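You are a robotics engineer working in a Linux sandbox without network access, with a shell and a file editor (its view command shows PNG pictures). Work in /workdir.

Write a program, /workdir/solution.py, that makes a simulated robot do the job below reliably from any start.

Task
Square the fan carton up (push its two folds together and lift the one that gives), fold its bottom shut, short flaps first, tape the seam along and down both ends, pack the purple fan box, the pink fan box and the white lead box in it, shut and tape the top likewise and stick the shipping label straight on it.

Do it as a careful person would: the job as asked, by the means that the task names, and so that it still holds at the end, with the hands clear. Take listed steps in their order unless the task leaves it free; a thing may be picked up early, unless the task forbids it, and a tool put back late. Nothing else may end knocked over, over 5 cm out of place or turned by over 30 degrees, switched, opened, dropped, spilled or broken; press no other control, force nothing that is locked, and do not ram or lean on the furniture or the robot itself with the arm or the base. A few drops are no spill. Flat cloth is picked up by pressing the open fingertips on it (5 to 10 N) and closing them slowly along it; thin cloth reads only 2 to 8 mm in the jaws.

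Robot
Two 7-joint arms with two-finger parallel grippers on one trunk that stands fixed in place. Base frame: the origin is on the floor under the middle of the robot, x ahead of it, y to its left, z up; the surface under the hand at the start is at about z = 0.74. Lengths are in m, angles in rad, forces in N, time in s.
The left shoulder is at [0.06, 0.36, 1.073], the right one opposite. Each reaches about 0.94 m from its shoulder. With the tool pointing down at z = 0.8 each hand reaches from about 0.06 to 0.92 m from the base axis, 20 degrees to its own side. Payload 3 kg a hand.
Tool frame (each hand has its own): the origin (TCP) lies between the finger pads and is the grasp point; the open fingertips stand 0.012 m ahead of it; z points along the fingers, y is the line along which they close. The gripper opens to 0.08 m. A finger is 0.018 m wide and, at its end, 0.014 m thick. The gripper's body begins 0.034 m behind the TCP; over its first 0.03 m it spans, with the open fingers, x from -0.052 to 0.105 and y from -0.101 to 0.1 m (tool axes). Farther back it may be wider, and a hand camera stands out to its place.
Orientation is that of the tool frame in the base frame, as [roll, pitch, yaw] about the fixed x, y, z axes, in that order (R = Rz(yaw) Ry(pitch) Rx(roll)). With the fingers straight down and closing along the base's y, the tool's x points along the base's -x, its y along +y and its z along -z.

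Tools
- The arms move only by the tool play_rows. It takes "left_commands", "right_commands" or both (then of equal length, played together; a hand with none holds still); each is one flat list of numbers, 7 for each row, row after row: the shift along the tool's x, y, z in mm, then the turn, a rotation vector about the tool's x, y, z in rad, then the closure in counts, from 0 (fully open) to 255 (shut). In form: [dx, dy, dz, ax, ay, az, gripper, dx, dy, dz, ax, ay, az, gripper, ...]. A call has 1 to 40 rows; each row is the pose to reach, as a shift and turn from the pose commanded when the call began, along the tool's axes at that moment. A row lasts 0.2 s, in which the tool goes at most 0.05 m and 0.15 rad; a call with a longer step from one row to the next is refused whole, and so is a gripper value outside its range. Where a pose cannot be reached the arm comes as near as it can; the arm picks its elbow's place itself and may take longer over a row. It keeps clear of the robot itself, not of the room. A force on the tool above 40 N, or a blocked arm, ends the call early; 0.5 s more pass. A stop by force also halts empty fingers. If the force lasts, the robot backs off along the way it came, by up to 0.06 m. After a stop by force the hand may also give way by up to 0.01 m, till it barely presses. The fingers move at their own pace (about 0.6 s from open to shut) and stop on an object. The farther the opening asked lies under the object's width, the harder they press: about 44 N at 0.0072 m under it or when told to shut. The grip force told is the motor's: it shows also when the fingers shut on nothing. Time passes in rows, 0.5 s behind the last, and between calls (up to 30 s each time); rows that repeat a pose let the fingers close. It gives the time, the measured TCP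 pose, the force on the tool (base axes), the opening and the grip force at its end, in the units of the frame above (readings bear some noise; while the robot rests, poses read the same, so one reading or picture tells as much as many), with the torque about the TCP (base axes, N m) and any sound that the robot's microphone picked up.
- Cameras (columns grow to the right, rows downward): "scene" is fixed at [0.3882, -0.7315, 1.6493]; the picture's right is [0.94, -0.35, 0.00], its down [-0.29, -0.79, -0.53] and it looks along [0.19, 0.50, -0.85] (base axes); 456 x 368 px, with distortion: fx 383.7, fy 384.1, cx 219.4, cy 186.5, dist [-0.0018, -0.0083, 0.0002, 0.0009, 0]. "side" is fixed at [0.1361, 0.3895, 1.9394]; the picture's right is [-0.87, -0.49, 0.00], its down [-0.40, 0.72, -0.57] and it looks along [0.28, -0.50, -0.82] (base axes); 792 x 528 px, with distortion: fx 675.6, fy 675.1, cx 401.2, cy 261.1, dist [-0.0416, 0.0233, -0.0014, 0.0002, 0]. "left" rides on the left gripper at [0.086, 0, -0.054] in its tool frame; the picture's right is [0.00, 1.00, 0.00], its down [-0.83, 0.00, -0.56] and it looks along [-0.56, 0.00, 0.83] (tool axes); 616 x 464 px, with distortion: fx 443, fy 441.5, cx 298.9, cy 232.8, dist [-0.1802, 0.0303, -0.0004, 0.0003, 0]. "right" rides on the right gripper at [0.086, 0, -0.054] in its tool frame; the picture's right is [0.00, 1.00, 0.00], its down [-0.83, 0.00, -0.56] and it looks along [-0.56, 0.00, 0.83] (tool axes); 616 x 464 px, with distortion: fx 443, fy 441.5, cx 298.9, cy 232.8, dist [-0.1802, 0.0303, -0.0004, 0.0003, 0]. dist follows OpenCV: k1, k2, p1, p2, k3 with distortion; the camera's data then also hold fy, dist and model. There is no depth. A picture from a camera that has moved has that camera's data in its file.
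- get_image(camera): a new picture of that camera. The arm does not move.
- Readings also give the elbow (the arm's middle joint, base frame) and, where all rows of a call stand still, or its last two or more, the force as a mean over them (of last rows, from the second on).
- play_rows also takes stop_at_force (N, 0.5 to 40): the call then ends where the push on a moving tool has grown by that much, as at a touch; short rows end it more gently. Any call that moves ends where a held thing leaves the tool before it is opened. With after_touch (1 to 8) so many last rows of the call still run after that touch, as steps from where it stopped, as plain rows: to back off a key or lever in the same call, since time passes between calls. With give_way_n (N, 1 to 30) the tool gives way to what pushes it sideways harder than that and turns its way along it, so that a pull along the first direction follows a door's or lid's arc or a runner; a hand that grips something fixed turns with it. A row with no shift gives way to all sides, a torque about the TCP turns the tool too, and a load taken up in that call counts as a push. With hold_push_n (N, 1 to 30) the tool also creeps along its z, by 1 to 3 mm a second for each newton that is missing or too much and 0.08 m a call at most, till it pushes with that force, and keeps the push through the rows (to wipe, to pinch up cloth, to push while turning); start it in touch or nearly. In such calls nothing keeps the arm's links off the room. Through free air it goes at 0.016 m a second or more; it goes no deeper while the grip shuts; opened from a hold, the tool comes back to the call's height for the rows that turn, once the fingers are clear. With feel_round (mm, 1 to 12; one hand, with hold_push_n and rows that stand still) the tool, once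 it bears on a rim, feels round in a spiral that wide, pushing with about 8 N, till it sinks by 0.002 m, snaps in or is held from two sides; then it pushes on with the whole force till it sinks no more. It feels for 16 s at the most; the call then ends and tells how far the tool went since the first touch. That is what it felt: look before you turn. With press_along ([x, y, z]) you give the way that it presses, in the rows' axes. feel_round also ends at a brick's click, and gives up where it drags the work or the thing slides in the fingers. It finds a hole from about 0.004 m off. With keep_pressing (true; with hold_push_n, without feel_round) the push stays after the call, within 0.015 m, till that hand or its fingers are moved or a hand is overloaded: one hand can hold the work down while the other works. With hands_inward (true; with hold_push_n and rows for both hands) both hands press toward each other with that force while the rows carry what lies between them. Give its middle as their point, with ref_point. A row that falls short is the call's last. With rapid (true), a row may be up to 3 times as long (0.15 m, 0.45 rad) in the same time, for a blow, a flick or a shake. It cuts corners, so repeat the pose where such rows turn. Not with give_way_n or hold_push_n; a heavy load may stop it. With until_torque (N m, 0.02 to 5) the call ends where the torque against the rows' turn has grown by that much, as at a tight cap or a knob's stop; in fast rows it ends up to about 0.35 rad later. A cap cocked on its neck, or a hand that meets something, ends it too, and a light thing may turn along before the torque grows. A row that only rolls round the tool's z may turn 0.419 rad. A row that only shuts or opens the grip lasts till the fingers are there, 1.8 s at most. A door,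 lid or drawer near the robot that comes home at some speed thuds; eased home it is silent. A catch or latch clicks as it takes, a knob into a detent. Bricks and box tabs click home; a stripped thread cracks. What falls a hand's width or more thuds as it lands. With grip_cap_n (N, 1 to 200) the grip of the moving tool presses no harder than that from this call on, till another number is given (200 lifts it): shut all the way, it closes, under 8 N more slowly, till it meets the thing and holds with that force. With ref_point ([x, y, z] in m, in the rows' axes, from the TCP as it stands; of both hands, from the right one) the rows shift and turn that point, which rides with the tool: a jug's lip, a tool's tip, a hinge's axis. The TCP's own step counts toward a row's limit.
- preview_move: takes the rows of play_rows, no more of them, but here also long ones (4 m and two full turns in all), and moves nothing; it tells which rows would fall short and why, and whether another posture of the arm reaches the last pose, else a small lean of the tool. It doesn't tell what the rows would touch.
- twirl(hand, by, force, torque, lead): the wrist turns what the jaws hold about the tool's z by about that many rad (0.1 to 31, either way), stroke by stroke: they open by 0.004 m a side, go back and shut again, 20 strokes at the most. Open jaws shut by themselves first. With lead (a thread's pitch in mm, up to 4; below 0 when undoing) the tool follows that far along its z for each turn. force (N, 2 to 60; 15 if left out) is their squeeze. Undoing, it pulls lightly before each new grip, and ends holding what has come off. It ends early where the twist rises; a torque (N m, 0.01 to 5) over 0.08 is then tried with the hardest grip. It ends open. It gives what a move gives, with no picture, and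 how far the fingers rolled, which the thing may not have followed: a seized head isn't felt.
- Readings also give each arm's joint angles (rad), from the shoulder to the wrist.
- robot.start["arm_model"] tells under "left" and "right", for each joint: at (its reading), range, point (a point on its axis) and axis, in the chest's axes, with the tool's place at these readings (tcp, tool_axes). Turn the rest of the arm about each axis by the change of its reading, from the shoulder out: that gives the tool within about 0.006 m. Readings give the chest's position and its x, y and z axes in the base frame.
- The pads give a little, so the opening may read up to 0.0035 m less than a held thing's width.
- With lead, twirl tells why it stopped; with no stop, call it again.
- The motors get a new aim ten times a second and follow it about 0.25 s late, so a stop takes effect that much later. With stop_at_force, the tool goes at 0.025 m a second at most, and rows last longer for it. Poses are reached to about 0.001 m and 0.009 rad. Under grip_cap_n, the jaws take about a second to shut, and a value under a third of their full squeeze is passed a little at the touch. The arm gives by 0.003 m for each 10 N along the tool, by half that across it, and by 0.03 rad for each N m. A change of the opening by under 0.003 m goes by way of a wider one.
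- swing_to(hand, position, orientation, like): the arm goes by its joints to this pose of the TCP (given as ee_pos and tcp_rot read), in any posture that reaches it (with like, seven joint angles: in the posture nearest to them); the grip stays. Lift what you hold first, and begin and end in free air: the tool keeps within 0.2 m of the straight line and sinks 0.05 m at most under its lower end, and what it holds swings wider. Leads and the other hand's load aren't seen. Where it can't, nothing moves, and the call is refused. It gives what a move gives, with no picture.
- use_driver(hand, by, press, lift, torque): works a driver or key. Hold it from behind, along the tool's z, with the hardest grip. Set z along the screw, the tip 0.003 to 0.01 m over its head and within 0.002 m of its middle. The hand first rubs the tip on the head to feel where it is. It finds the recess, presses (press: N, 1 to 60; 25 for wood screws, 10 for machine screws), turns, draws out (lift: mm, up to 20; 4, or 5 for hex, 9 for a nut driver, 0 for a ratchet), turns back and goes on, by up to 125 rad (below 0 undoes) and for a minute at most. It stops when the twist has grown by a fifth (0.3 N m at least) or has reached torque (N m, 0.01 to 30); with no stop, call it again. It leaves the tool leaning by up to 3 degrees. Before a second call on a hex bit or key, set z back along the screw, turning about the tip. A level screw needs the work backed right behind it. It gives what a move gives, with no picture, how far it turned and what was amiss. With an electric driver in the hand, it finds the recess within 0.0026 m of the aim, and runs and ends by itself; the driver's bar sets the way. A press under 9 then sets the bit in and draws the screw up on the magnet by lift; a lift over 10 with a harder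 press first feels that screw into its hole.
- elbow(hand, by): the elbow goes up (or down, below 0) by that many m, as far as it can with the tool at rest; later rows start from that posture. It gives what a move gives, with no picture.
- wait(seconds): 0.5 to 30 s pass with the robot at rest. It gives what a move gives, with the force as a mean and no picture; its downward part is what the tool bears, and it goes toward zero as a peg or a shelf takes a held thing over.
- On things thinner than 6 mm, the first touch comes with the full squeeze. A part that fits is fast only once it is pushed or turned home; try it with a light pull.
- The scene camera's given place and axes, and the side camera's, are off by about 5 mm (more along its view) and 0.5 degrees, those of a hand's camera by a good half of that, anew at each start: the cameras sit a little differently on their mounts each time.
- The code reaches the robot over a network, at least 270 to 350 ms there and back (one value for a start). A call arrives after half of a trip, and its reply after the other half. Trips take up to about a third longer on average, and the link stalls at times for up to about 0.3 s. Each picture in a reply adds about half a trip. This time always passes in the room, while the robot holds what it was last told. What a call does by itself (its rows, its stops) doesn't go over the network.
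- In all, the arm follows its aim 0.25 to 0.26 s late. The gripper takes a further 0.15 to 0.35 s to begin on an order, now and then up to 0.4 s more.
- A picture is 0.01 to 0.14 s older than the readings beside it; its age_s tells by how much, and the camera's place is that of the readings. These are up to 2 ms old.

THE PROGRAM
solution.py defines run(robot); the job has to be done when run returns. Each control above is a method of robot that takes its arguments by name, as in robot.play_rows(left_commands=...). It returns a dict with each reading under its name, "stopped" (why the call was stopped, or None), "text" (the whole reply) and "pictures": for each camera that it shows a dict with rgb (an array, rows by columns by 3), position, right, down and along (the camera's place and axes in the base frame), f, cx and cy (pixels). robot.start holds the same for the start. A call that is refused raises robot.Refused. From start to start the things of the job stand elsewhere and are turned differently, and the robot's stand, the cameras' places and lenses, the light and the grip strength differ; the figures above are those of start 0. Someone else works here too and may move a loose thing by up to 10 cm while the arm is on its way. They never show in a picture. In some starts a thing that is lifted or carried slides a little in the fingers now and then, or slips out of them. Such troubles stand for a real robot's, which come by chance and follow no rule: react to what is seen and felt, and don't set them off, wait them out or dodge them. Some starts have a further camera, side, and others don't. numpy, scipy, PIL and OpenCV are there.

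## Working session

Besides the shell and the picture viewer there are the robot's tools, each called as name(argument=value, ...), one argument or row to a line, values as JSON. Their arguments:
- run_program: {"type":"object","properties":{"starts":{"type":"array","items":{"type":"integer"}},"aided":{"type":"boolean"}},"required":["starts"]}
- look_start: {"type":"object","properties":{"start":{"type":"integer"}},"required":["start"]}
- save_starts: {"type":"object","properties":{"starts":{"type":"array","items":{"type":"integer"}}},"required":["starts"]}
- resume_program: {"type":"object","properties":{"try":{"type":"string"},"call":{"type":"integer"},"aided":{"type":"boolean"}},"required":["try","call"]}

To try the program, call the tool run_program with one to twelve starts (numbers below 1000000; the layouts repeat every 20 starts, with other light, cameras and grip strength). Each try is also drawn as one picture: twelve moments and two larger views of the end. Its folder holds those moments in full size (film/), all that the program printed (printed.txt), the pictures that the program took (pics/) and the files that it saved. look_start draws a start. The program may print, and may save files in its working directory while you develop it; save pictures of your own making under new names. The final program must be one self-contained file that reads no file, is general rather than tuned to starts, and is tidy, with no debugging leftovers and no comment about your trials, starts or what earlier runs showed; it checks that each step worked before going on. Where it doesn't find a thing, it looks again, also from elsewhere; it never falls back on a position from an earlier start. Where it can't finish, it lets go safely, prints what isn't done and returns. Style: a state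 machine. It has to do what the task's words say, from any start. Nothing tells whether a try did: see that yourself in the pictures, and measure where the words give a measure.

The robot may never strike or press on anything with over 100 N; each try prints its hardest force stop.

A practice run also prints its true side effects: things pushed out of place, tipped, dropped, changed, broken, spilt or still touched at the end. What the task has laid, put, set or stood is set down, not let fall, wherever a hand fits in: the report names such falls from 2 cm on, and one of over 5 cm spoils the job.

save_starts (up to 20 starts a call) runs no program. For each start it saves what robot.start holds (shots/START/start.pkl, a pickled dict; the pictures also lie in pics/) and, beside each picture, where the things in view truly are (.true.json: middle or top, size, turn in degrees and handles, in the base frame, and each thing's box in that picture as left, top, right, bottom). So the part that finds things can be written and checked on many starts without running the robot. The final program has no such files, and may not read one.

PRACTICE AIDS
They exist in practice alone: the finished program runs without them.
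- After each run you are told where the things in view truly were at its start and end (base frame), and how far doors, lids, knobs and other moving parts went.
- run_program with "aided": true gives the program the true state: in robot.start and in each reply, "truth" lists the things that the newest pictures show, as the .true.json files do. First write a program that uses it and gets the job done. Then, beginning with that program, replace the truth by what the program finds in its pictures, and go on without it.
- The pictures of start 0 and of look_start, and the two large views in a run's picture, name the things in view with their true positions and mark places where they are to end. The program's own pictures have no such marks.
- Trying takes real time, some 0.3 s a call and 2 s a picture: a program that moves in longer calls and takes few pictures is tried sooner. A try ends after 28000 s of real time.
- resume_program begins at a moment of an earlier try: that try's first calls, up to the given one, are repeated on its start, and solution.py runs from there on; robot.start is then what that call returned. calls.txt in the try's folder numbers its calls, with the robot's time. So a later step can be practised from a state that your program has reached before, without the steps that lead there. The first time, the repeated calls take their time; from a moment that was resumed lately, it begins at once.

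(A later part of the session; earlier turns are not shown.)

```bash
cd /workdir; cat core.py
```

```text
from collections import Counter

import cv2
import numpy as np
from scipy.ndimage import binary_fill_holes
from scipy.spatial.transform import Rotation

# ---------------------------------------------------------------------------
# Geometry. Lengths are in metres, angles in degrees, poses are 4 x 4 matrices.
# ---------------------------------------------------------------------------

X, Y, Z = np.eye(3)
norm = np.linalg.norm
inv = np.linalg.inv


def cos(angle):
    return np.cos(np.radians(angle))


def sin(angle):
    return np.sin(np.radians(angle))


def unit(v):
    return np.asarray(v, float) / norm(v)


def heading(angle):
    """The level unit vector at this bearing."""
    return np.array([cos(angle), sin(angle), 0.0])


def bearing(v):
    return np.degrees(np.arctan2(v[1], v[0]))


def wrap(angle, period=360):
    return (angle + period / 2) % period - period / 2


def rotation(axis, angle):
    return Rotation.from_rotvec(unit(axis) * np.radians(angle)).as_matrix()


def axes(along, side):
    """The orientation whose z is `along` and whose x lies towards `side`."""
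    z = unit(along)
    x = unit(side - z * (side @ z))
    return np.column_stack([x, np.cross(z, x), z])


def leaning(side, angle, camera):
    """Fingers down, the camera towards `camera`, then the wrist leant over towards `side`."""
    return rotation(np.cross(Z, side), angle) @ axes(-Z, camera)


def pose(point=(0, 0, 0), turn=np.eye(3), at=(0, 0, 0)):
    """The pose with orientation `turn` that puts its own point `at` on `point`."""
    result = np.eye(4)
    result[:3, :3] = turn
    result[:3, 3] = np.asarray(point, float) - turn @ np.asarray(at, float)
    return result


def placed(points, p):
    return np.asarray(points) @ p[:3, :3].T + p[:3, 3]


def shifted(p, by):
    return pose(p[:3, 3] + by, p[:3, :3])


def turned(p, axis, angle, about):
    return pose(about, rotation(axis, angle), about) @ p


def step_between(a, b):
    """Shift and rotation vector from pose a to pose b, in the axes of a."""
    return a[:3, :3].T @ (b[:3, 3] - a[:3, 3]), Rotation.from_matrix(a[:3, :3].T @ b[:3, :3]).as_rotvec()


def blend(a, b, share):
    shift, turn = step_between(a, b)
    return a @ pose(shift * share, Rotation.from_rotvec(turn * share).as_matrix())


def resample(paths, longest, widest):
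    """Cut paths that are played together into equal numbers of small steps."""
    rows = [[] for _ in paths]
    for k in range(1, max(map(len, paths))):
        legs = [(path[min(k - 1, len(path) - 1)], path[min(k, len(path) - 1)]) for path in paths]
        steps = [step_between(*leg) for leg in legs]
        count = max(1, int(np.ceil(max(max(norm(d) / longest, norm(a) / widest) for d, a in steps) - 1e-6)))
        for row, leg in zip(rows, legs):
            row += [blend(*leg, i / count) for i in range(1, count + 1)]
    return rows


class Trouble(Exception):
    """A step did not work."""


# ---------------------------------------------------------------------------
# The arms
# ---------------------------------------------------------------------------

HANDS = ('left', 'right')
TIP = 0.012                     # the fingertips, ahead of the tool's origin
FINGER_WIDTH, FINGER_THICKNESS = 0.018, 0.014
WIDE_OPEN = 0.08
WRIST, CAMERA = (0, 0, -0.207), (0.10, 0, -0.07)   # in the tool's frame
HOME = {'left': (0.46, 0.30, 1.33), 'right': (0.48, -0.46, 1.35)}   # of the wrists, where the hands are free to turn
PARKED = {'left': (0.36, 0.58, 1.40), 'right': (0.38, -0.56, 1.40)}  # and where they are out of each other's way
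PLAN_STEP = (0.04, 0.2)         # metres and radians between the poses of a plan
FIXED_BALLS = 5                 # how many of an arm's balls lie in its foot and shoulder
HAND_BALLS = np.array([(0, -0.07, -0.07, 0.035), (0, 0.07, -0.07, 0.035), (*CAMERA, 0.02), (0.045, 0.045, -0.13, 0.03),
                       (0, 0, -0.14, 0.046), (0, 0, -0.2, 0.05), (0, 0, -0.245, 0.045)])    # they fill it out: centre, radius


def other(hand):
    return HANDS[hand == 'left']


def hand_balls(*poses):
    return np.vstack([np.column_stack([placed(HAND_BALLS[:, :3], p), HAND_BALLS[:, 3]]) for p in poses])


def gaps(arms, balls):
    """How far each of many arms is from the nearest of these balls."""
    return (norm(arms[:, :, None, :3] - balls[:, :3], axis=3) - arms[:, :, None, 3] - balls[:, 3]).min((1, 2))


class Arm:
    """Kinematics of one arm, worked for many postures at a time."""

    def __init__(self, start, hand):
        model = start['arm_model'][hand]
        chest = pose(start['chest position'], np.array(start['chest axes']).T)
        self.rest = np.array(model['at'])
        self.low, self.high = np.array(model['range']).T
        self.low[3] = 0.5       # the elbow is straight here
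        self.points = np.array(model['point']) @ chest[:3, :3].T + chest[:3, 3]
        self.axes = np.array([unit(a) for a in np.array(model['axis']) @ chest[:3, :3].T])
        tool = np.array(model['tool_axes'])
        self.tool = chest @ pose(model['tcp'], axes(tool[2], tool[0]))
        self.skew = np.cross(np.eye(3), self.axes[:, None])
        self.shoulder = self.points[0]
        self.overhang = CAMERA  # the point of the hand or its load that stands out most, in the tool's frame

    def chain(self, joints):
        """Tool position, tool orientation, joint points and joint axes of each posture."""
        change = (joints - self.rest)[..., None, None]
        turns = np.eye(3) + np.sin(change) * self.skew + (1 - np.cos(change)) * (self.skew @ self.skew)
        turn, shift = np.tile(np.eye(3), (len(joints), 1, 1)), 0
        points, directions = np.empty((2, len(joints), 7, 3))
        for i in range(7):
            points[:, i] = turn @ self.points[i] + shift
            directions[:, i] = turn @ self.axes[i]
            turn = turn @ turns[:, i]
            shift = points[:, i] - turn @ self.points[i]
        return turn @ self.tool[:3, 3] + shift, turn @ self.tool[:3, :3], points, directions

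    def solve(self, joints, goal, rounds, moving=np.ones(7)):
        """Bring each posture to the pose with the least joint motion, as the robot does."""
        for _ in range(rounds):
            place, turn, points, directions = self.chain(joints)
            twist = Rotation.from_matrix(goal[:3, :3] @ turn.transpose(0, 2, 1)).as_rotvec()
            error = np.hstack([goal[:3, 3] - place, 0.3 * twist])
            levers = np.dstack([np.cross(directions, place[:, None] - points), 0.3 * directions]) * moving[:, None]
            square = levers.transpose(0, 2, 1) @ levers + 1e-4 * np.eye(6)
            change = (levers @ np.linalg.solve(square, error[..., None]))[..., 0]
            change /= np.maximum(1, np.abs(change).max(1, keepdims=True) / 0.5)
            joints = np.clip(joints + change, self.low, self.high)
        return joints, norm(error, axis=1), points, directions

    def balls(self, points, directions):
        """Balls that fill out the arm in each posture, from its foot to the wrist."""
        shoulder, upper, elbow, wrist = points[:, 0], points[:, 2], points[:, 3], points[:, 4]
        forearm, inward = -np.sign(self.shoulder[1]) * directions[:, 4:6].transpose(1, 0, 2)
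        balls = [*[(shoulder - Z * down, 0.065) for down in (0.2, 0.1)],
                 *[(shoulder + directions[:, 1] * out, 0.072) for out in (-0.07, 0, 0.07)],
                 *[(shoulder + (upper - shoulder) * share, 0.065) for share in (0.35, 0.65, 1)], (elbow, 0.09),
                 *[(wrist - forearm * back + inward * out, radius) for back, out, radius in
                   ((0.3, 0, 0.06), (0.22, 0.01, 0.06), (0.14, 0.07, 0.035), (0.07, 0.085, 0.035), (0, 0.08, 0.042), (0, 0, 0.053))]]
        return np.stack([np.column_stack([centre, np.full(len(centre), radius)]) for centre, radius in balls], axis=1)

    def best_posture(self, rows, obstacles):
        """The posture from which these poses follow best, the strain of it, and the arm's balls at each pose.

        Strain grows as joints near their ends, and as the arm nears each pose's obstacles or what its hand carries,
        and as the elbow sinks, swings round or sticks out.
        """
        seeds = np.array([[0, 0.2, swivel, 2, twist, 1.2, roll] for swivel in np.linspace(-1.8, 1.8, 13)
                          for twist in (-2, -0.7, 0.7, 2) for roll in (-2.6, -0.8, 1)])
        first, error, _, _ = self.solve(seeds, rows[0], 25, moving=np.array([1, 1, 0, 1, 1, 1, 1]))
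        first = first[error < 1e-3]
        if not len(first):
            return None, np.inf, [np.empty((0, 4))] * len(rows)
        joints = first = first[np.unique(first.round(1), axis=0, return_index=True)[1]]
        worst, trail = np.zeros((8, len(first))), []
        for goal, others in zip(rows, obstacles):
            joints, error, points, directions = self.solve(joints, goal, 3)
            margin = np.minimum(joints - self.low, self.high - joints).min(1)
            elbow, wrist, arm = points[:, 3], points[:, 4], self.balls(points, directions)
            own_room = gaps(arm[:, :8], np.array([[*placed(self.overhang, goal), 0]]))
            sideways = np.cross(wrist - self.shoulder, Z)
            swung = abs(((elbow - self.shoulder) * sideways).sum(1)) / norm(sideways, axis=1)
            worst = np.maximum(worst, [1 - margin / 0.45, error / 0.004, (0.08 - gaps(arm, others)) / 0.04, (0.07 - own_room) / 0.03,
                                       (self.shoulder[2] + 0.12 - elbow[:, 2]) / 0.2, swung / 0.35, abs(joints - first)[:, 2] - 1.5,
                                       (abs(elbow[:, 1]) - np.maximum(0.56, abs(wrist[:, 1]))) / 0.06])
            trail.append(arm)
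        strain = (worst ** 2).sum(0) + 0.03 * first[:, 2] ** 2 + 0.01 * first[:, 4] ** 2
        best = np.argmin(strain)
        return first[best], strain[best], [arm[best] for arm in trail]


class Hands:
    """Both hands: what they were last told, what they read, and the moves that the job is made of."""

    def __init__(self, robot):
        self.robot = robot
        self.reply = robot.start
        self.arms = {hand: Arm(robot.start, hand) for hand in HANDS}
        self.aim = {hand: self.measured(hand) for hand in HANDS}
        self.opening = {hand: self.gap(hand) for hand in HANDS}
        self.home = dict(HOME)
        self.heard = []

    def measured(self, hand):
        turn = Rotation.from_euler('xyz', self.reply[hand + '_tcp_rot']).as_matrix()
        return pose(self.reply[hand + '_ee_pos'], turn)

    def force(self, hand):
        return np.array(self.reply[hand + '_force'])

    def torque(self, hand):
        return np.array(self.reply[hand + '_moment'])

    def gap(self, hand):
        return self.reply[hand + '_finger_gap']

    def holds(self, hand, width):
        return max(width - 0.004, 0.0015) < self.gap(hand) < width + 0.004

    def wait(self, seconds):
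        self.reply = self.robot.wait(seconds=seconds)

    def move(self, left=None, right=None, speed=0.2, spin=0.65, dwell=0, **options):
        """Take either hand or both through a pose or a list of poses. Tells whether a touch ended it."""
        goals = {hand: path for hand, path in zip(HANDS, (left, right)) if path is not None}
        paths = [[self.aim[hand]] + (path if isinstance(path, list) else [path]) for hand, path in goals.items()]
        rows = [row + row[-1:] * dwell for row in resample(paths, speed * 0.2, spin * 0.2)]
        for first in range(0, len(rows[0]), 40):
            if self._play({hand: row[first:first + 40] for hand, row in zip(goals, rows)}, options):
                return True
        return False

    def _play(self, rows, options):
        commands = {}
        for hand, poses in rows.items():
            closure = round(255 * float(np.clip(1 - self.opening[hand] / WIDE_OPEN, 0, 1)))
            steps = [step_between(self.aim[hand], p) for p in poses]
            commands[hand + '_commands'] = [float(v) for d, a in steps for v in (*(d * 1000), *a, closure)]
        self.reply = self.robot.play_rows(**commands, **options)
        stopped, text = self.reply['stopped'], self.reply['text']
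        self.heard += self.reply.get('heard', '').split(', ')
        touched = bool(stopped) and 'as much as was asked' in text
        for hand, poses in rows.items():
            if touched:
                way = poses[-1][:3, 3] - self.aim[hand][:3, 3]
                gone = (self.measured(hand)[:3, 3] - self.aim[hand][:3, 3]) @ way / max(way @ way, 1e-9)
                self.aim[hand] = blend(self.aim[hand], poses[-1], gone)
            else:
                self.aim[hand] = poses[-1]
        if stopped:
            self.settle(*(set(HANDS) - set(rows)))
        if (stopped and not touched) or 'out of reach' in text or 'leant' in text:
            self.settle(*(HANDS if 'is now the measured one' in text else rows))
            raise Trouble('a move was cut short: %s' % (stopped or 'out of reach'))
        return touched

    def settle(self, *hands):
        """Count further moves from where the hands really are."""
        for hand in hands:
            self.aim[hand] = self.measured(hand)

    def shift(self, left=None, right=None, **options):
        """Move either hand or both by a vector."""
        goals = {hand: shifted(self.aim[hand], by) for hand, by in zip(HANDS, (left, right)) if by is not None}
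        return self.move(**goals, **options)

    def touch(self, force, left=None, right=None):
        """Move on by a vector, at the most, until something is met. Tells whether it was."""
        return self.shift(left, right, speed=0.02, stop_at_force=force)

    def bear(self, force, reach, push=None, stiffness=2500, **ways):
        """Move either hand or both on along their ways till they push with this force. Tells how far that was.

        Unlike a touch, this leaves the other hand's push as it is.
        """
        gone = 0
        while gone < reach:
            missing = force - (push() if push else np.mean([-self.force(hand) @ way for hand, way in ways.items()]))
            if missing < min(0.12 * force, 1.5):
                return gone
            step = min(missing / stiffness, reach - gone + 1e-4)
            self.shift(**{hand: way * step for hand, way in ways.items()}, speed=0.03, dwell=2)
            gone += step
        raise Trouble('nothing to press on for: %s' % ' and '.join(ways))

    def grip(self, left=None, right=None, squeeze=200):
        """Set the opening of either hand or both, standing still."""
        hands = {hand: gap for hand, gap in zip(HANDS, (left, right)) if gap is not None}
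        self.opening.update(hands)
        self.move(**{hand: self.aim[hand] for hand in hands}, dwell=2, grip_cap_n=squeeze)

    def round_trips(self, paths):
        """The poses in which the hands go from home along their paths, in step, and back."""
        length = max(map(len, paths.values()))
        trips = [[pose(self.home[hand], path[0][:3, :3], WRIST), *path, *path[-1:] * (length - len(path)),
                  pose(self.home[hand], path[-1][:3, :3], WRIST)] for hand, path in paths.items()]
        return {hand: trip[:1] + rows for hand, trip, rows in zip(paths, trips, resample(trips, *PLAN_STEP))}

    def plan(self, clear_of=(), later=(), **paths):
        """For each hand: its pose at home, the posture to begin its path in, and the strain.

        A single hand keeps clear of the resting arm, and of that hand's poses `clear_of`.
        Its path goes on through the poses `later`, by which time that arm has left.
        """
        trips, plans = self.round_trips({hand: [*path, *later] for hand, path in paths.items()}), {}
        if len(paths) == 1:
            (hand, rows), = trips.items()
            resting = self.arms[other(hand)]
            arm, = resting.balls(*resting.chain(np.array([self.reply[other(hand) + '_joint angles']]))[2:])
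            early = len(resample([[rows[0], *paths[hand]]], *PLAN_STEP)[0]) if later else len(rows)
            obstacles = [np.vstack([arm if k <= early else arm[:FIXED_BALLS], hand_balls(self.aim[other(hand)], *clear_of)])
                         for k in range(len(rows))]
            return {hand: (rows[0], *self.arms[hand].best_posture(rows, obstacles)[:2])}
        trail = [np.empty((0, 4))] * len(trips['left'])
        for hand in ('right', 'left', 'right'):
            obstacles = [np.vstack([arm, hand_balls(p)]) for arm, p in zip(trail, trips[other(hand)])]
            posture, strain, trail = self.arms[hand].best_posture(trips[hand], obstacles)
            plans[hand] = (trips[hand][0], posture, strain)
        return plans

    def strain(self, hand, path):
        """How hard a path is for one arm while the other is parked."""
        rows = self.round_trips({hand: path})[hand]
        return self.arms[hand].best_posture(rows, [np.array([[*PARKED[other(hand)], 0.1]])] * len(rows))[1]

    def park(self, hand):
        self.prepare(**{hand: [pose(PARKED[hand], axes(-Z, -X), WRIST)]})

    def go_home(self, *hands):
        self.move(**{hand: pose(self.home[hand], self.aim[hand][:3, :3], WRIST) for hand in hands})

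    def prepare(self, clear_of=(), later=(), **paths):
        """By way of home, bring each hand to the first pose of its path, in a posture that suits all of it."""
        self.go_home(*paths)
        for hand, (home, posture, _) in self.plan(clear_of, later, **paths).items():
            self.swing(hand, home, posture)
        self.move(**{hand: path[0] for hand, path in paths.items()}, dwell=2)

    def swing(self, hand, goal, posture):
        if posture is None:
            raise Trouble('the %s arm has no posture for its next step' % hand)
        angles = (Rotation.from_rotvec([1e-4, 2e-4, 0]) * Rotation.from_matrix(goal[:3, :3])).as_euler('xyz')
        self.reply = self.robot.swing_to(hand=hand, position=goal[:3, 3].tolist(), orientation=angles.tolist(),
                                         like=posture.tolist())
        self.aim[hand] = goal
        if self.reply['stopped']:
            self.settle(*HANDS)
            raise Trouble('a swing was cut short: %s' % self.reply['stopped'])
```

```bash
cd /workdir; cat things.py; sed -n 1,400p job.py
```

```text
# ---------------------------------------------------------------------------
# The things of the job. The place of one that lies on the table is (x, y, bearing).
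# ---------------------------------------------------------------------------

TABLE = 0.74
LENGTH, WIDTH = 0.24, 0.20      # of the carton's panels
HALF_LENGTH, HALF_WIDTH = 0.1218, 0.1018    # from its middle to the middle of the card
CARD = 0.0035
OUTER_LENGTH, OUTER_WIDTH = HALF_LENGTH + CARD / 2, HALF_WIDTH + CARD / 2
WALL, FLAP = 0.094, 0.10        # between the short flaps' hinges; from hinge to tip
RIM_UPSIDE_DOWN, RIM_UPRIGHT = 0.198, 0.0998    # height of the short flaps' hinges
LONG_HINGE = 0.004              # the long flaps' hinges, over those of the short ones
LID = LONG_HINGE + CARD / 2     # the face of the shut long flaps, likewise
FLAT_HALF = (LENGTH + WIDTH) / 2

ROLL, ROLLER = 0.055, 0.0135    # radii of the gun's roll of tape and of its roller
ROLLER_FROM_ROLL = np.array([0.107, -0.060, 0.029])     # from under the roll's middle, as the gun lies
GUN_GRIP = pose((-0.178, 0.033, 0), np.diag([-1.0, 1, -1]))     # the tool, in the roller's frame
HANDLE_WIDTH = 0.022
GRIP_STIFFNESS = 25             # N m for each radian that the gun is twisted in the jaws
HANDLE_END = (0.119, 0, 0)      # in the tool's frame

BOXES = {'purple': (0.178, 0.054, 0.076), 'pink': (0.178, 0.054, 0.076), 'white': (0.10, 0.04, 0.04)}
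LABEL_LENGTH, LABEL_WIDTH, FEEDER_HEIGHT = 0.114, 0.092, 0.075


def cuboid(low, high):
    return np.array([(x, y, z) for z in (low[2], high[2]) for x in (low[0], high[0]) for y in (low[1], high[1])])


def block(length, width, top, foot=0):
    return cuboid((-length / 2, -width / 2, foot), (length / 2, width / 2, top))


def disc(radius, height):
    return np.array([heading(angle) * radius + Z * height for angle in range(0, 360, 15)])


def lying(place):
    return pose((place[0], place[1], TABLE), axes(Z, heading(place[2])))


HANDLE = cuboid((-0.19, -0.038, 0.016), (-0.059, -0.016, 0.044))
# The convex parts with which each thing takes up room on the table; the label's is its feeder.
BULK = {'gun': [HANDLE, disc(ROLL, 0), cuboid((0, -0.074, 0), (0.121, -0.03, 0))],
        'label': [cuboid((-0.086, -0.06, 0), (0.057, 0.06, 0))],
        **{name: [block(*size)] for name, size in BOXES.items()}}
LABEL_WAY = cuboid((0.05, -0.05, 0), (0.22, 0.035, 0))     # what the hand needs ahead of the feeder


def rim_points(parts, place):
    """Points every few millimetres round the footprints of these parts."""
    points = []
    for part in parts:
        ring = cv2.convexHull(placed(part, lying(place))[:, :2].astype(np.float32))[:, 0]
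        points += [np.linspace(a, b, int(norm(b - a) / 0.005) + 2) for a, b in zip(ring, np.roll(ring, -1, axis=0))]
    return np.vstack(points)


class Carton:
    """A standing carton. `end` points along the seam towards the robot, `side` across it to the right."""

    def __init__(self, x, y, direction, corner, rim):
        self.place, self.rim = np.array([x, y, direction, corner]), rim
        self.middle, self.direction, self.corner = np.array([x, y, TABLE]), direction, corner
        self.end, self.side = heading(direction), heading(direction + corner)

    def point(self, along, across, up):
        """A point by its distances from the middle of the rim."""
        return self.middle + along * self.end + across * self.side + (self.rim + up) * Z

    def towards(self, goal, share):
        """The carton on its way to another place."""
        return Carton(*(self.place + (goal.place - self.place) * share), goal.rim)

    def walls(self):
        return np.array([self.point(*corner) for corner in block(2 * OUTER_LENGTH, 2 * OUTER_WIDTH, LID, -self.rim)])

    def flaps(self, angles):
        """The near, far, left and right flap, each folded in by its angle."""
        near, far, left, right = angles
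        short = [[self.point(sign * (HALF_LENGTH - r * sin(angle)), across, r * cos(angle))
                  for r in (0, FLAP) for across in (-WIDTH / 2, WIDTH / 2)] for sign, angle in ((1, near), (-1, far))]
        long = [[self.point(along, sign * (HALF_WIDTH - r * sin(angle)), LONG_HINGE + r * cos(angle))
                 for r in (0, FLAP) for along in (-LENGTH / 2, LENGTH / 2)] for sign, angle in ((-1, left), (1, right))]
        return list(np.array(short + long))

    def room(self, points, spots=None):
        """How far the nearest of these points is from its footprint, or from the area between spots (along, across)."""
        corners = self.walls() if spots is None else np.array([self.point(*spot, 0) for spot in spots])
        ring = cv2.convexHull(corners[:, :2].astype(np.float32))
        return min(-cv2.pointPolygonTest(ring, (float(x), float(y)), True) for x, y in points)


# ---------------------------------------------------------------------------
# The job
# ---------------------------------------------------------------------------

TAPE_DOWN = 0.051               # how far the tape goes down each end
FIRST_LEAN = -7                 # the gun leans ahead: at first so little that its frame clears the carton's edge,
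TOP_LEAN = -15                  # then by this much,
END_LEANS = (-66, -60, -54, -48)    # on the last wall as far as the arm allows, for the jaws bear little twist,
CUT_LEAN = -35                  # and at last so little that its blade meets that wall
LABEL_OFFSET = 0.049            # from the seam to the label's middle
BOX_END = {'purple': -1, 'pink': 1, 'white': 0}  # where each box goes: far end, near end, middle
ROOMY = 0.475                   # from the right shoulder to the carton's middle
CLAMP_ROOM = [(-0.02, -0.1), (0.02, -0.1), (-0.02, -0.19), (0.02, -0.19)]   # what the left hand needs to set it down,
ROLLER_ROOM = [(-0.12, 0), (-0.15, -0.03), (-0.15, 0.03)]       # what the gun needs beside the far wall,
POKING_ROOM = [(-0.12, -0.08), (-0.195, -0.075), (-0.205, -0.10), (-0.195, -0.12)]     # and the left hand if it pokes there
CLAMP_HEIGHT = 0.018            # from the clamping fingertips to the carton's open end
BOX_SQUEEZE = 20                # newtons; the boxes do not bear the full grip
TRIES = 4                       # how often a state is entered for one step of the job
AFTER_FAILURE = {'make_room': 'survey', 'stand_up': 'check_standing', 'square': 'check_standing', 'fold_short': 'check_standing', 'fold_long': 'check_standing',
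                 'start_tape': 'fetch_gun', 'run_tape': 'fetch_gun', 'end_tape': 'fetch_gun', 'return_gun': 'check_tape',
                 'turn_over': 'check_turned', 'face_feeder': 'check_label', 'pack': 'check_box', 'label': 'check_label'}     # any other is tried again


def chain(stages):
    return [p for stage in stages.values() for p in stage]


def together(*stages):
    """Paths for both hands, from lists of (left, right) poses."""
    return dict(zip(HANDS, map(list, zip(*[pair for stage in stages for pair in stage]))))


def fingertip_on(point, normal, turn, half_span=FINGER_THICKNESS):
    """The pose in which the fingertips just touch a plane, right over a point of it."""
    standoff = FINGER_WIDTH / 2 * abs(normal @ turn[:, 0]) + half_span * abs(normal @ turn[:, 1])
    return pose(point + normal * standoff, turn, at=(0, 0, TIP))


def flap_face(hinge, inward, angle, radius):
    """A point on the outer face of a flap that is folded in by `angle`, and that face's normal."""
    normal = sin(angle) * Z - cos(angle) * inward
    return hinge + radius * (sin(angle) * inward + cos(angle) * Z) + normal * CARD / 2, normal


def raking(hinge, inward, angle, radius, turn):
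    """An open, upright hand that straddles a flap, with the edge of its outer pad on it."""
    outer = -np.sign(turn[:, 1] @ inward) * WIDE_OPEN / 2
    return pose(flap_face(hinge, inward, angle, radius)[0], turn, at=(0, outer, TIP))


def clamping(middle, direction, roll, pitch, up, gap):
    """Open fingertips on both long walls, rolled about the line between them, the wrists raised by `pitch`."""
    across, poses = heading(direction + 90), []
    for sign in (-1, 1):
        flat = pose(middle + Z * up + sign * across * (OUTER_WIDTH + gap), rotation(across, roll) @ axes(-sign * across, -Z), (0, 0, TIP))
        edge = flat[:3, 3] + flat[:3, 2] * TIP + Z * FINGER_WIDTH / 2
        poses.append(turned(flat, np.cross(sign * across, Z), pitch, edge))
    return poses


def require(condition, complaint):
    if not condition:
        raise Trouble(complaint)


class Job:
    """Each state is a method that does one step, checks it, and returns the next state."""

    def __init__(self, robot):
        self.hands = Hands(robot)
        self.eyes = Eyes(robot, self.hands)
        self.to_do = ['square the carton up', 'shut and tape the bottom', *('pack the %s box' % name for name in BOXES),
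                      'shut and tape the top', 'stick the label on']
        self.to_pack = list(BOXES)
        self.carton = self.gun_home = None
        self.gun_grip, self.handle_widths, self.end_lean, self.weight = GUN_GRIP, None, None, None
        self.holding_down = False   # whether the left hand keeps the flaps shut
        self.put_down = None        # how to be rid of what the hands carry

    # ----- finding things and room -----

    def survey(self):
        self.eyes.survey()
        if self.gun_home is None:
            self.gun_home = self.eyes.places['gun']
        return self.make_room

    def find_carton(self, guess, shut=False):
        found = self.eyes.carton(guess, shut)
        require(found, 'the carton is not standing as it should')
        self.carton = found

    def footprints(self, *names):
        """Points round these things, or else round all that stands on the table beside the carton."""
        return np.vstack([rim_points(BULK[name], self.eyes.places[name]) for name in names or ('gun', 'label', *self.to_pack)])

    def places_along(self, rim, direction, corner, nearest, wished, farthest, leftmost=-0.12):
        """Places for the carton in a row from the middle to the right, at an x that suits the table."""
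        x = np.clip(wished, self.eyes.edge + nearest, self.eyes.edge + farthest)
        return [Carton(x, y, direction(x, y), corner, rim) for y in np.arange(leftmost, -0.42, -0.005)]

    def station(self, rim):
        """A free place where both arms can fold and tape. The seam points at the right shoulder, or past it."""
        others, shoulder = self.footprints(), self.hands.arms['right'].shoulder

        def direction(x, y):
            way = shoulder[:2] - (x, y)
            return bearing(way) % 360 + np.interp(norm(way), [ROOMY - 1e-6, ROOMY, 0.51, 0.62], [16, 7, 0, -13])

        def merit(carton):
            x, y, _ = carton.middle
            distance = min(norm(shoulder[:2] - (x, max(y, shoulder[1]))), ROOMY)
            areas = [None] if rim > RIM_UPRIGHT else [None, ROLLER_ROOM, POKING_ROOM][:2 + (distance < ROOMY)]
            room = min(carton.room(others, spots) for spots in areas)
            return min(room, 0.02), distance, x, -abs(y - np.interp(x, [0.42, 0.52], [-0.04, -0.14]))

        reaches = np.arange(0.228 if self.to_pack else 0.178, 0.13, -0.014)
        carton = max((option for reach in reaches for option in self.places_along(rim, direction, 90, 0.135, 0.54, reach, -0.04)), key=merit)
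        self.hands.home['right'] = (0.48, min(-0.46, carton.middle[1] - 0.30), 1.38)
        return carton

    def packers(self, carton, name):
        """The hands that can pick this box up beside the carton and reach into it."""
        place = self.eyes.places[name]
        if carton.room(rim_points([block(0.08, 0.204, 0), block(0.26, 0.03, 0)], place)) < 0.015:
            return []
        return [hand for hand in HANDS if all(norm(p[:2] - self.hands.arms[hand].shoulder[:2]) < 0.77 for p in (place, carton.middle))]

    def packing_place(self):
        """A free place in line with the table, from which as many of the next boxes as can be are packed."""
        c, tall = self.carton, self.footprints('label', *(name for name in self.to_pack if BOX_END[name]))
        others = self.footprints() if self.to_pack else np.vstack([self.footprints(), self.label_way()])

        def merit(goal):
            if c.rim == goal.rim:
                room = min(c.towards(goal, share).room(tall) for share in (0.3, 0.5, 0.7))
            else:
                room = goal.room(tall, CLAMP_ROOM)
            return min(goal.room(others), room + 0.018, 0.03), *[bool(self.packers(goal, name)) for name in self.to_pack]

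        return max(self.places_along(RIM_UPRIGHT, lambda x, y: 180, 90, 0.13, 0.46, 0.21), key=merit)

    def close_in(self, name, paths_of, clear_of=()):
        """Bring hands to a thing, looking on the way whether it is still there.

        `paths_of(place)` gives each hand's path: where it looks from, where it waits close by, and what follows.
        """
        hands, eyes = self.hands, self.eyes
        doubted = np.full(3, np.inf)
        for _ in range(5):
            last = eyes.places[name]
            paths = paths_of(last)
            hands.prepare(clear_of, **paths)
            if not eyes.spot(name, eyes.shoot(*paths), last, 0.13, 40):
                eyes.search(name, list(paths)[-1])
            elif norm((eyes.places[name] - last) / [0.025, 0.025, 8]) < 1:
                paths = paths_of(eyes.places[name])
                hands.move(**{hand: path[1] for hand, path in paths.items()}, speed=0.15)
                if eyes.unmoved(name, eyes.shoot(*paths)) or norm((eyes.places[name] - doubted) / [0.004, 0.004, 2]) < 1:
                    return paths
                doubted = eyes.places[name]
                hands.move(**{hand: path[0] for hand, path in paths.items()})
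        raise Trouble('cannot get to: %s' % name)

    def room_wanted(self, sign, *names):
        """How much nearer than they should be these things are to the flat carton's left (-1) or right (1) fold."""
        x, y, direction = self.eyes.places['flat']
        out, along = ((self.footprints(*names) - (x, y)) @ np.column_stack([heading(direction), heading(direction + 90)])[:2]).T
        return (np.interp(abs(along), [0.11, 0.12, 0.16, 0.17], [0.031, 0.012, 0.012, -1]) + FLAT_HALF - sign * out).max()

    def make_room(self):
        """Make room for the fingers beside both folds: shift the gun and slide the carton to the right."""
        hands, places = self.hands, self.eyes.places
        right = heading(places['flat'][2])
        slide = self.room_wanted(-1, 'label', *BOXES)
        slide = slide + 0.004 if slide > 0.003 else 0
        shift = slide + self.room_wanted(1, 'gun')
        if shift > 0.003:
            self.take_gun()
            self.put_gun(places['gun'] + right * (shift + 0.006))
        if slide:
            def path_of(place):
                press = pose(lying(place)[:3, 3] + Z * 0.009, axes(-Z, right), (0, 0, TIP))
                return {'right': [shifted(press, Z * 0.36), shifted(press, Z * 0.2), press]}

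            hands.opening['right'] = WIDE_OPEN
            hands.move(right=shifted(self.close_in('flat', path_of)['right'][-1], Z * 0.012))
            require(hands.touch(3, right=-Z * 0.02), 'the flat carton was not felt')
            hands.bear(5, 0.008, right=-Z)
            hands.shift(right=right * slide, speed=0.02, dwell=1)
            hands.shift(right=Z * 0.05)
            places['flat'] = places['flat'] + right * slide
        return self.stand_up

    # ----- squaring up -----

    def standing_up(self, place, push=0.0115, hold=0.003):
        """Both hands' poses in each stage of opening the flat carton and standing it on its top flaps.

        Each hand aims past its fold: by `push` to make the carton give, and by `hold` to carry it.
        """
        right = heading(place[2])
        foot = lying(place)[:3, 3] + right * (LENGTH - FLAT_HALF)

        def folds(corner, squeeze):
            """Where the folds are, and how the hands lean, when the carton is opened by `corner` on its lowest edge."""
            front = np.degrees(np.arctan2(WIDTH * sin(corner), LENGTH + WIDTH * cos(corner)))
            front *= np.interp(corner, [24, 70], [0, 1])
            end = corner - front
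            margin = 0.002 * sin(corner / 2) - squeeze
            left_fold = foot - right * (LENGTH * cos(front) + margin + np.interp(corner, [24, 50], [0.0015, 0]))
            right_fold = foot + right * (WIDTH * cos(end) + margin)
            return (left_fold + Z * (LENGTH * sin(front) + 0.003), np.interp(end, [24, 45, 80], [-16, 5, 50]),
                    right_fold + Z * (WIDTH * sin(end) + np.interp(corner, [24, 90], [-0.002, 0.002])), front - 12)

        def grips(left_fold, left_lean, right_fold, right_lean):
            edge = (-FINGER_WIDTH / 2, 0, TIP)
            return (pose(left_fold, leaning(-right, left_lean, -right), edge),
                    pose(right_fold, leaning(right, right_lean, right), edge))

        def opened(*stages):
            return [grips(*folds(*stage)) for stage in stages]

        beside = opened((2, -0.008))
        left_fold, left_lean, right_fold, right_lean = folds(135, hold)
        levelled = [grips(left_fold + Z * 0.07 * s, left_lean + (90 - left_lean) * s,
                          right_fold + Z * 0.07 * s, right_lean + (90 - right_lean) * s) for s in (0.25, 0.5, 0.75, 1)]
        axle = (left_fold + right_fold) / 2 + Z * 0.07
        carry = (self.carton.middle - axle) * [1, 1, 0]
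        swivel = wrap(self.carton.direction + 47 - place[2])
        rolled = [[shifted(turned(turned(p, right, -90 * s, axle), Z, swivel * s, axle), carry * s) for p in levelled[-1]]
                  for s in np.linspace(0, 1, 7)[1:]]
        return dict(above=[[shifted(p, Z * height) for p in beside[0]] for height in (0.26, 0.10)],
                    beside=beside,
                    pushed=opened((2, push)),
                    started=opened((4, push), (7, push), (12, push - 0.001), (17, push - 0.0025), (24, push - 0.005), (30, 0.004)),
                    raised=opened((36, 0.002), *[(corner, 0) for corner in np.linspace(42, 132, 16)], (135, hold)),
                    levelled=levelled,
                    rolled=rolled,
                    lowered=[[shifted(p, Z * (TABLE + 0.16 - axle[2])) for p in rolled[-1]]])

    def stand_up(self):
        hands = self.hands
        across = heading(-92)
        others = np.vstack([self.footprints(), self.footprints('label', 'purple', 'pink') + across[:2] * 0.12])
        options = self.places_along(RIM_UPSIDE_DOWN, lambda x, y: 221, 115, 0.13, 0.52, 0.18)
        self.carton = max(options, key=lambda option: min(option.room(others), 0.035))
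        hands.opening.update(left=0.04, right=0.04)
        self.close_in('flat', lambda place: together(*self.standing_up(place).values()))
        place, push, hold = self.eyes.places['flat'], 0.0115, 0.003
        inward = dict(left=heading(place[2]), right=-heading(place[2]))

        def play(stage, **options):
            hands.move(**together(self.standing_up(place, push, hold)[stage]), **options)

        play('beside', speed=0.06)
        play('pushed', speed=0.02, dwell=3)
        push += hands.bear(32, 0.008, **inward)
        play('started', speed=0.025)
        play('raised', speed=0.06, dwell=3)
        self.put_down = self.lower_carton
        hold += hands.bear(7, 0.006, **inward)
        play('levelled', speed=0.06, spin=0.4)
        play('rolled', speed=0.08, spin=0.4)
        play('lowered', speed=0.06)
        hands.touch(2, left=-Z * 0.016, right=-Z * 0.016)
        self.put_down = None
        hands.shift(left=-across * 0.035 + Z * 0.01, right=across * 0.035 + Z * 0.01, speed=0.025)
        hands.shift(left=-across * 0.04 + Z * 0.03, right=across * 0.04 + Z * 0.03, speed=0.04)
        hands.shift(left=-across * 0.03 + Z * 0.1, right=across * 0.03 + Z * 0.1)
        return self.check_standing

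    def check_standing(self):
        found = self.eyes.carton(self.carton)
        if not found:
            return self.survey if self.to_pack else self.check_standing
        self.carton = found
        return self.square

    def lower_carton(self):
        drop = min(self.hands.aim[hand][2, 3] for hand in HANDS) - TABLE - 0.03
        self.hands.touch(3, **{hand: -Z * max(drop, 0.001) for hand in HANDS})

    def carry_carton(self, goal):
        """Pinch both long flaps of the open carton, and set it down square at another place."""
        hands, start = self.hands, self.carton
        nearer = np.interp(goal.middle[0], [0.5, 0.64], [0, 0.02])

        def pinches(share, lift):
            c = start.towards(goal, share)
            return [pose(c.point(along, across, LONG_HINGE + FLAP - 0.025 + lift), axes(-Z, c.end), (0, 0, TIP))
                    for along, across in ((nearer - 0.088, -HALF_WIDTH), (nearer + 0.088, HALF_WIDTH))]

        way = [pinches(share, 0.01) for share in np.linspace(0, 1, 7)]
        hands.opening.update(left=0.05, right=0.05)
        hands.prepare(**together([pinches(0, 0.05), pinches(0, 0)], way, [pinches(1, 0)]))
        hands.move(*pinches(0, 0), speed=0.1)
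        hands.grip(left=0, right=0)
        require(all(hands.holds(hand, CARD) for hand in HANDS), 'the flaps were missed')
        self.put_down = self.lower_carton
        hands.move(**together(way), speed=0.08, spin=0.35, dwell=3)
        hands.move(*pinches(1, 0), speed=0.04)
        self.put_down, self.carton = None, goal
        hands.grip(left=0.04, right=0.04)
        hands.shift(left=Z * 0.04, right=Z * 0.04)
        self.find_carton(goal)

    def square(self):
        goal = self.station(self.carton.rim)
        for _ in range(3):
            self.carry_carton(goal)
            if abs(self.carton.corner - 90) < 3:
                break
        require(abs(self.carton.corner - 90) < 6, 'the carton is not square')
        self.to_do = [step for step in self.to_do if step != 'square the carton up']
        return self.fold_short

    # ----- folding -----

    def fold_short(self):
        """The left hand pokes one short flap in; the right one rakes the other in, and ends holding both down."""
        hands, c = self.hands, self.carton
        end = -c.end if wrap(c.direction - bearing(hands.arms['right'].shoulder - c.middle)) > 11.5 else c.end

        def poking(angle, away=0):
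            """The hand lies over the carton's corner, its narrow side up."""
            radius, aslant = (np.interp(angle, [0, 90], ends) for ends in ((0.045, 0.027), (45, 37)))
            point, normal = flap_face(c.point(0, -0.03, 0) + end * HALF_LENGTH, -end, angle, radius)
            turn = leaning(end * cos(aslant) - c.side * sin(aslant), 64, -end * sin(aslant) - c.side * cos(aslant))
            return fingertip_on(point + normal * away, normal, turn)

        hinge = c.point(0, 0.016, 0) - end * HALF_LENGTH
        anchor = turned(pose(hinge + Z * 0.076, axes(-Z, -c.side), (0, 0, TIP)), np.cross(Z, end), 14, hinge)
        poke = [poking(0, 0.02), *map(poking, (0, 15, 30, 45, 60, 75, 85, 92))]
        rake = [raking(hinge, end, angle, 0.074, leaning(end, np.interp(angle, [0, 60], [14, 0]), -c.side))
                for angle in (0, 15, 30, 45, 60, 75, 88, 98)]
        leant = turned(rake[-1], c.end, -32, c.point(0, 0.016 + FINGER_WIDTH / 2, 0))
        drawn_back = shifted(poke[-1], Z * 0.02 + end * 0.04)
        drawn_back = [drawn_back, shifted(drawn_back, Z * 0.12 - c.side * 0.05)]

        hands.opening.update(left=0, right=0.05)
        hands.prepare(left=[shifted(poke[0], Z * 0.08 - c.side * 0.06), *poke, *poke[-1:] * len(rake), *drawn_back],
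                      right=[anchor @ pose(-Z * 0.05), *[anchor] * len(poke), *rake, leant])
        hands.move(right=anchor, speed=0.1)
        hands.grip(right=0)
        require(hands.holds('right', CARD), 'a short flap was missed')
        hands.move(left=poke[0])
        hands.move(left=poke, speed=0.05)
        hands.grip(right=WIDE_OPEN)
        hands.move(right=rake, speed=0.07)
        hands.move(left=drawn_back, right=leant, speed=0.1)
        return self.fold_long

    def fold_long(self):
        """Fold the long flaps over the short ones; the left hand ends holding them all down."""
        hands, c = self.hands, self.carton

        def poking(angle, away=0):
            point, normal = flap_face(c.point(0.088, -HALF_WIDTH, LONG_HINGE), c.side, angle, 0.068)
            return fingertip_on(point + normal * away, normal, leaning(-c.side, 38, -c.side))

        poke = [shifted(poking(0, 0.02), Z * 0.09), poking(0, 0.02), *map(poking, range(0, 91, 15))]
        lean = np.interp(norm((c.middle - hands.arms['right'].shoulder)[:2]), [0.52, 0.64], [24, 0])
        hinge = c.point(-0.094, HALF_WIDTH, LONG_HINGE + FINGER_WIDTH / 2 * sin(lean))
        rake = [raking(hinge, -c.side, angle, np.interp(angle, [0, 45, 90], [0.075, 0.07, HALF_WIDTH - 0.04]), leaning(-c.end, lean, c.end))
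                for angle in (0, 15, 30, 45, 60, 75, 85, 90)]
        rake[:0] = [shifted(rake[0], c.side * 0.03 + Z * up) for up in (0.05, 0)]
        beside, straddle, aside = self.holds()
        lifted = [shifted(poke[-1], Z * 0.03), shifted(straddle, Z * 0.03)]

        hands.prepare(left=poke, later=[*lifted, straddle, aside, beside], clear_of=rake[-1:] + self.tape_path(END_LEANS[-1]))
        hands.move(left=poke[1], speed=0.12)
        hands.move(left=poke[1:], speed=0.06)
        hands.move(right=[shifted(hands.aim['right'], Z * 0.02), shifted(hands.aim['right'], Z * 0.135 + c.side * 0.03)], speed=0.15)
        hands.prepare(right=rake, clear_of=[*lifted, straddle])
        hands.move(right=rake[1], speed=0.15)
        hands.move(right=rake[1:], speed=0.07)
        hands.shift(right=-Z * 0.002, speed=0.02)
        hands.move(left=lifted)
        hands.grip(left=WIDE_OPEN)
        hands.move(left=shifted(straddle, -Z * 0.002), speed=0.04, dwell=2)
        hands.shift(right=Z * 0.05 + c.side * 0.01, dwell=2)
        hands.bear(13, 0.012, left=-Z)
        hands.shift(right=Z * 0.05 + c.side * 0.12)
        self.carton = self.eyes.seam(c)
        self.holding_down = True
        return self.fetch_gun

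    def holds(self):
        """The left hand beside the carton; its open fingertips on both long flaps; on the left one, off the tape's way."""
        c = self.carton
        straddle, aside = (fingertip_on(c.point(along, across, LID), Z, leaning(side, lean, side), 0.054) for along, across, side, lean
                           in ((0.06, 0.007, heading(c.direction - 60), 30), (0.03, -0.07, -c.side, 22)))
        return shifted(aside, Z * 0.08 - c.side * 0.06), straddle, aside

    # ----- taping -----

    @staticmethod
```

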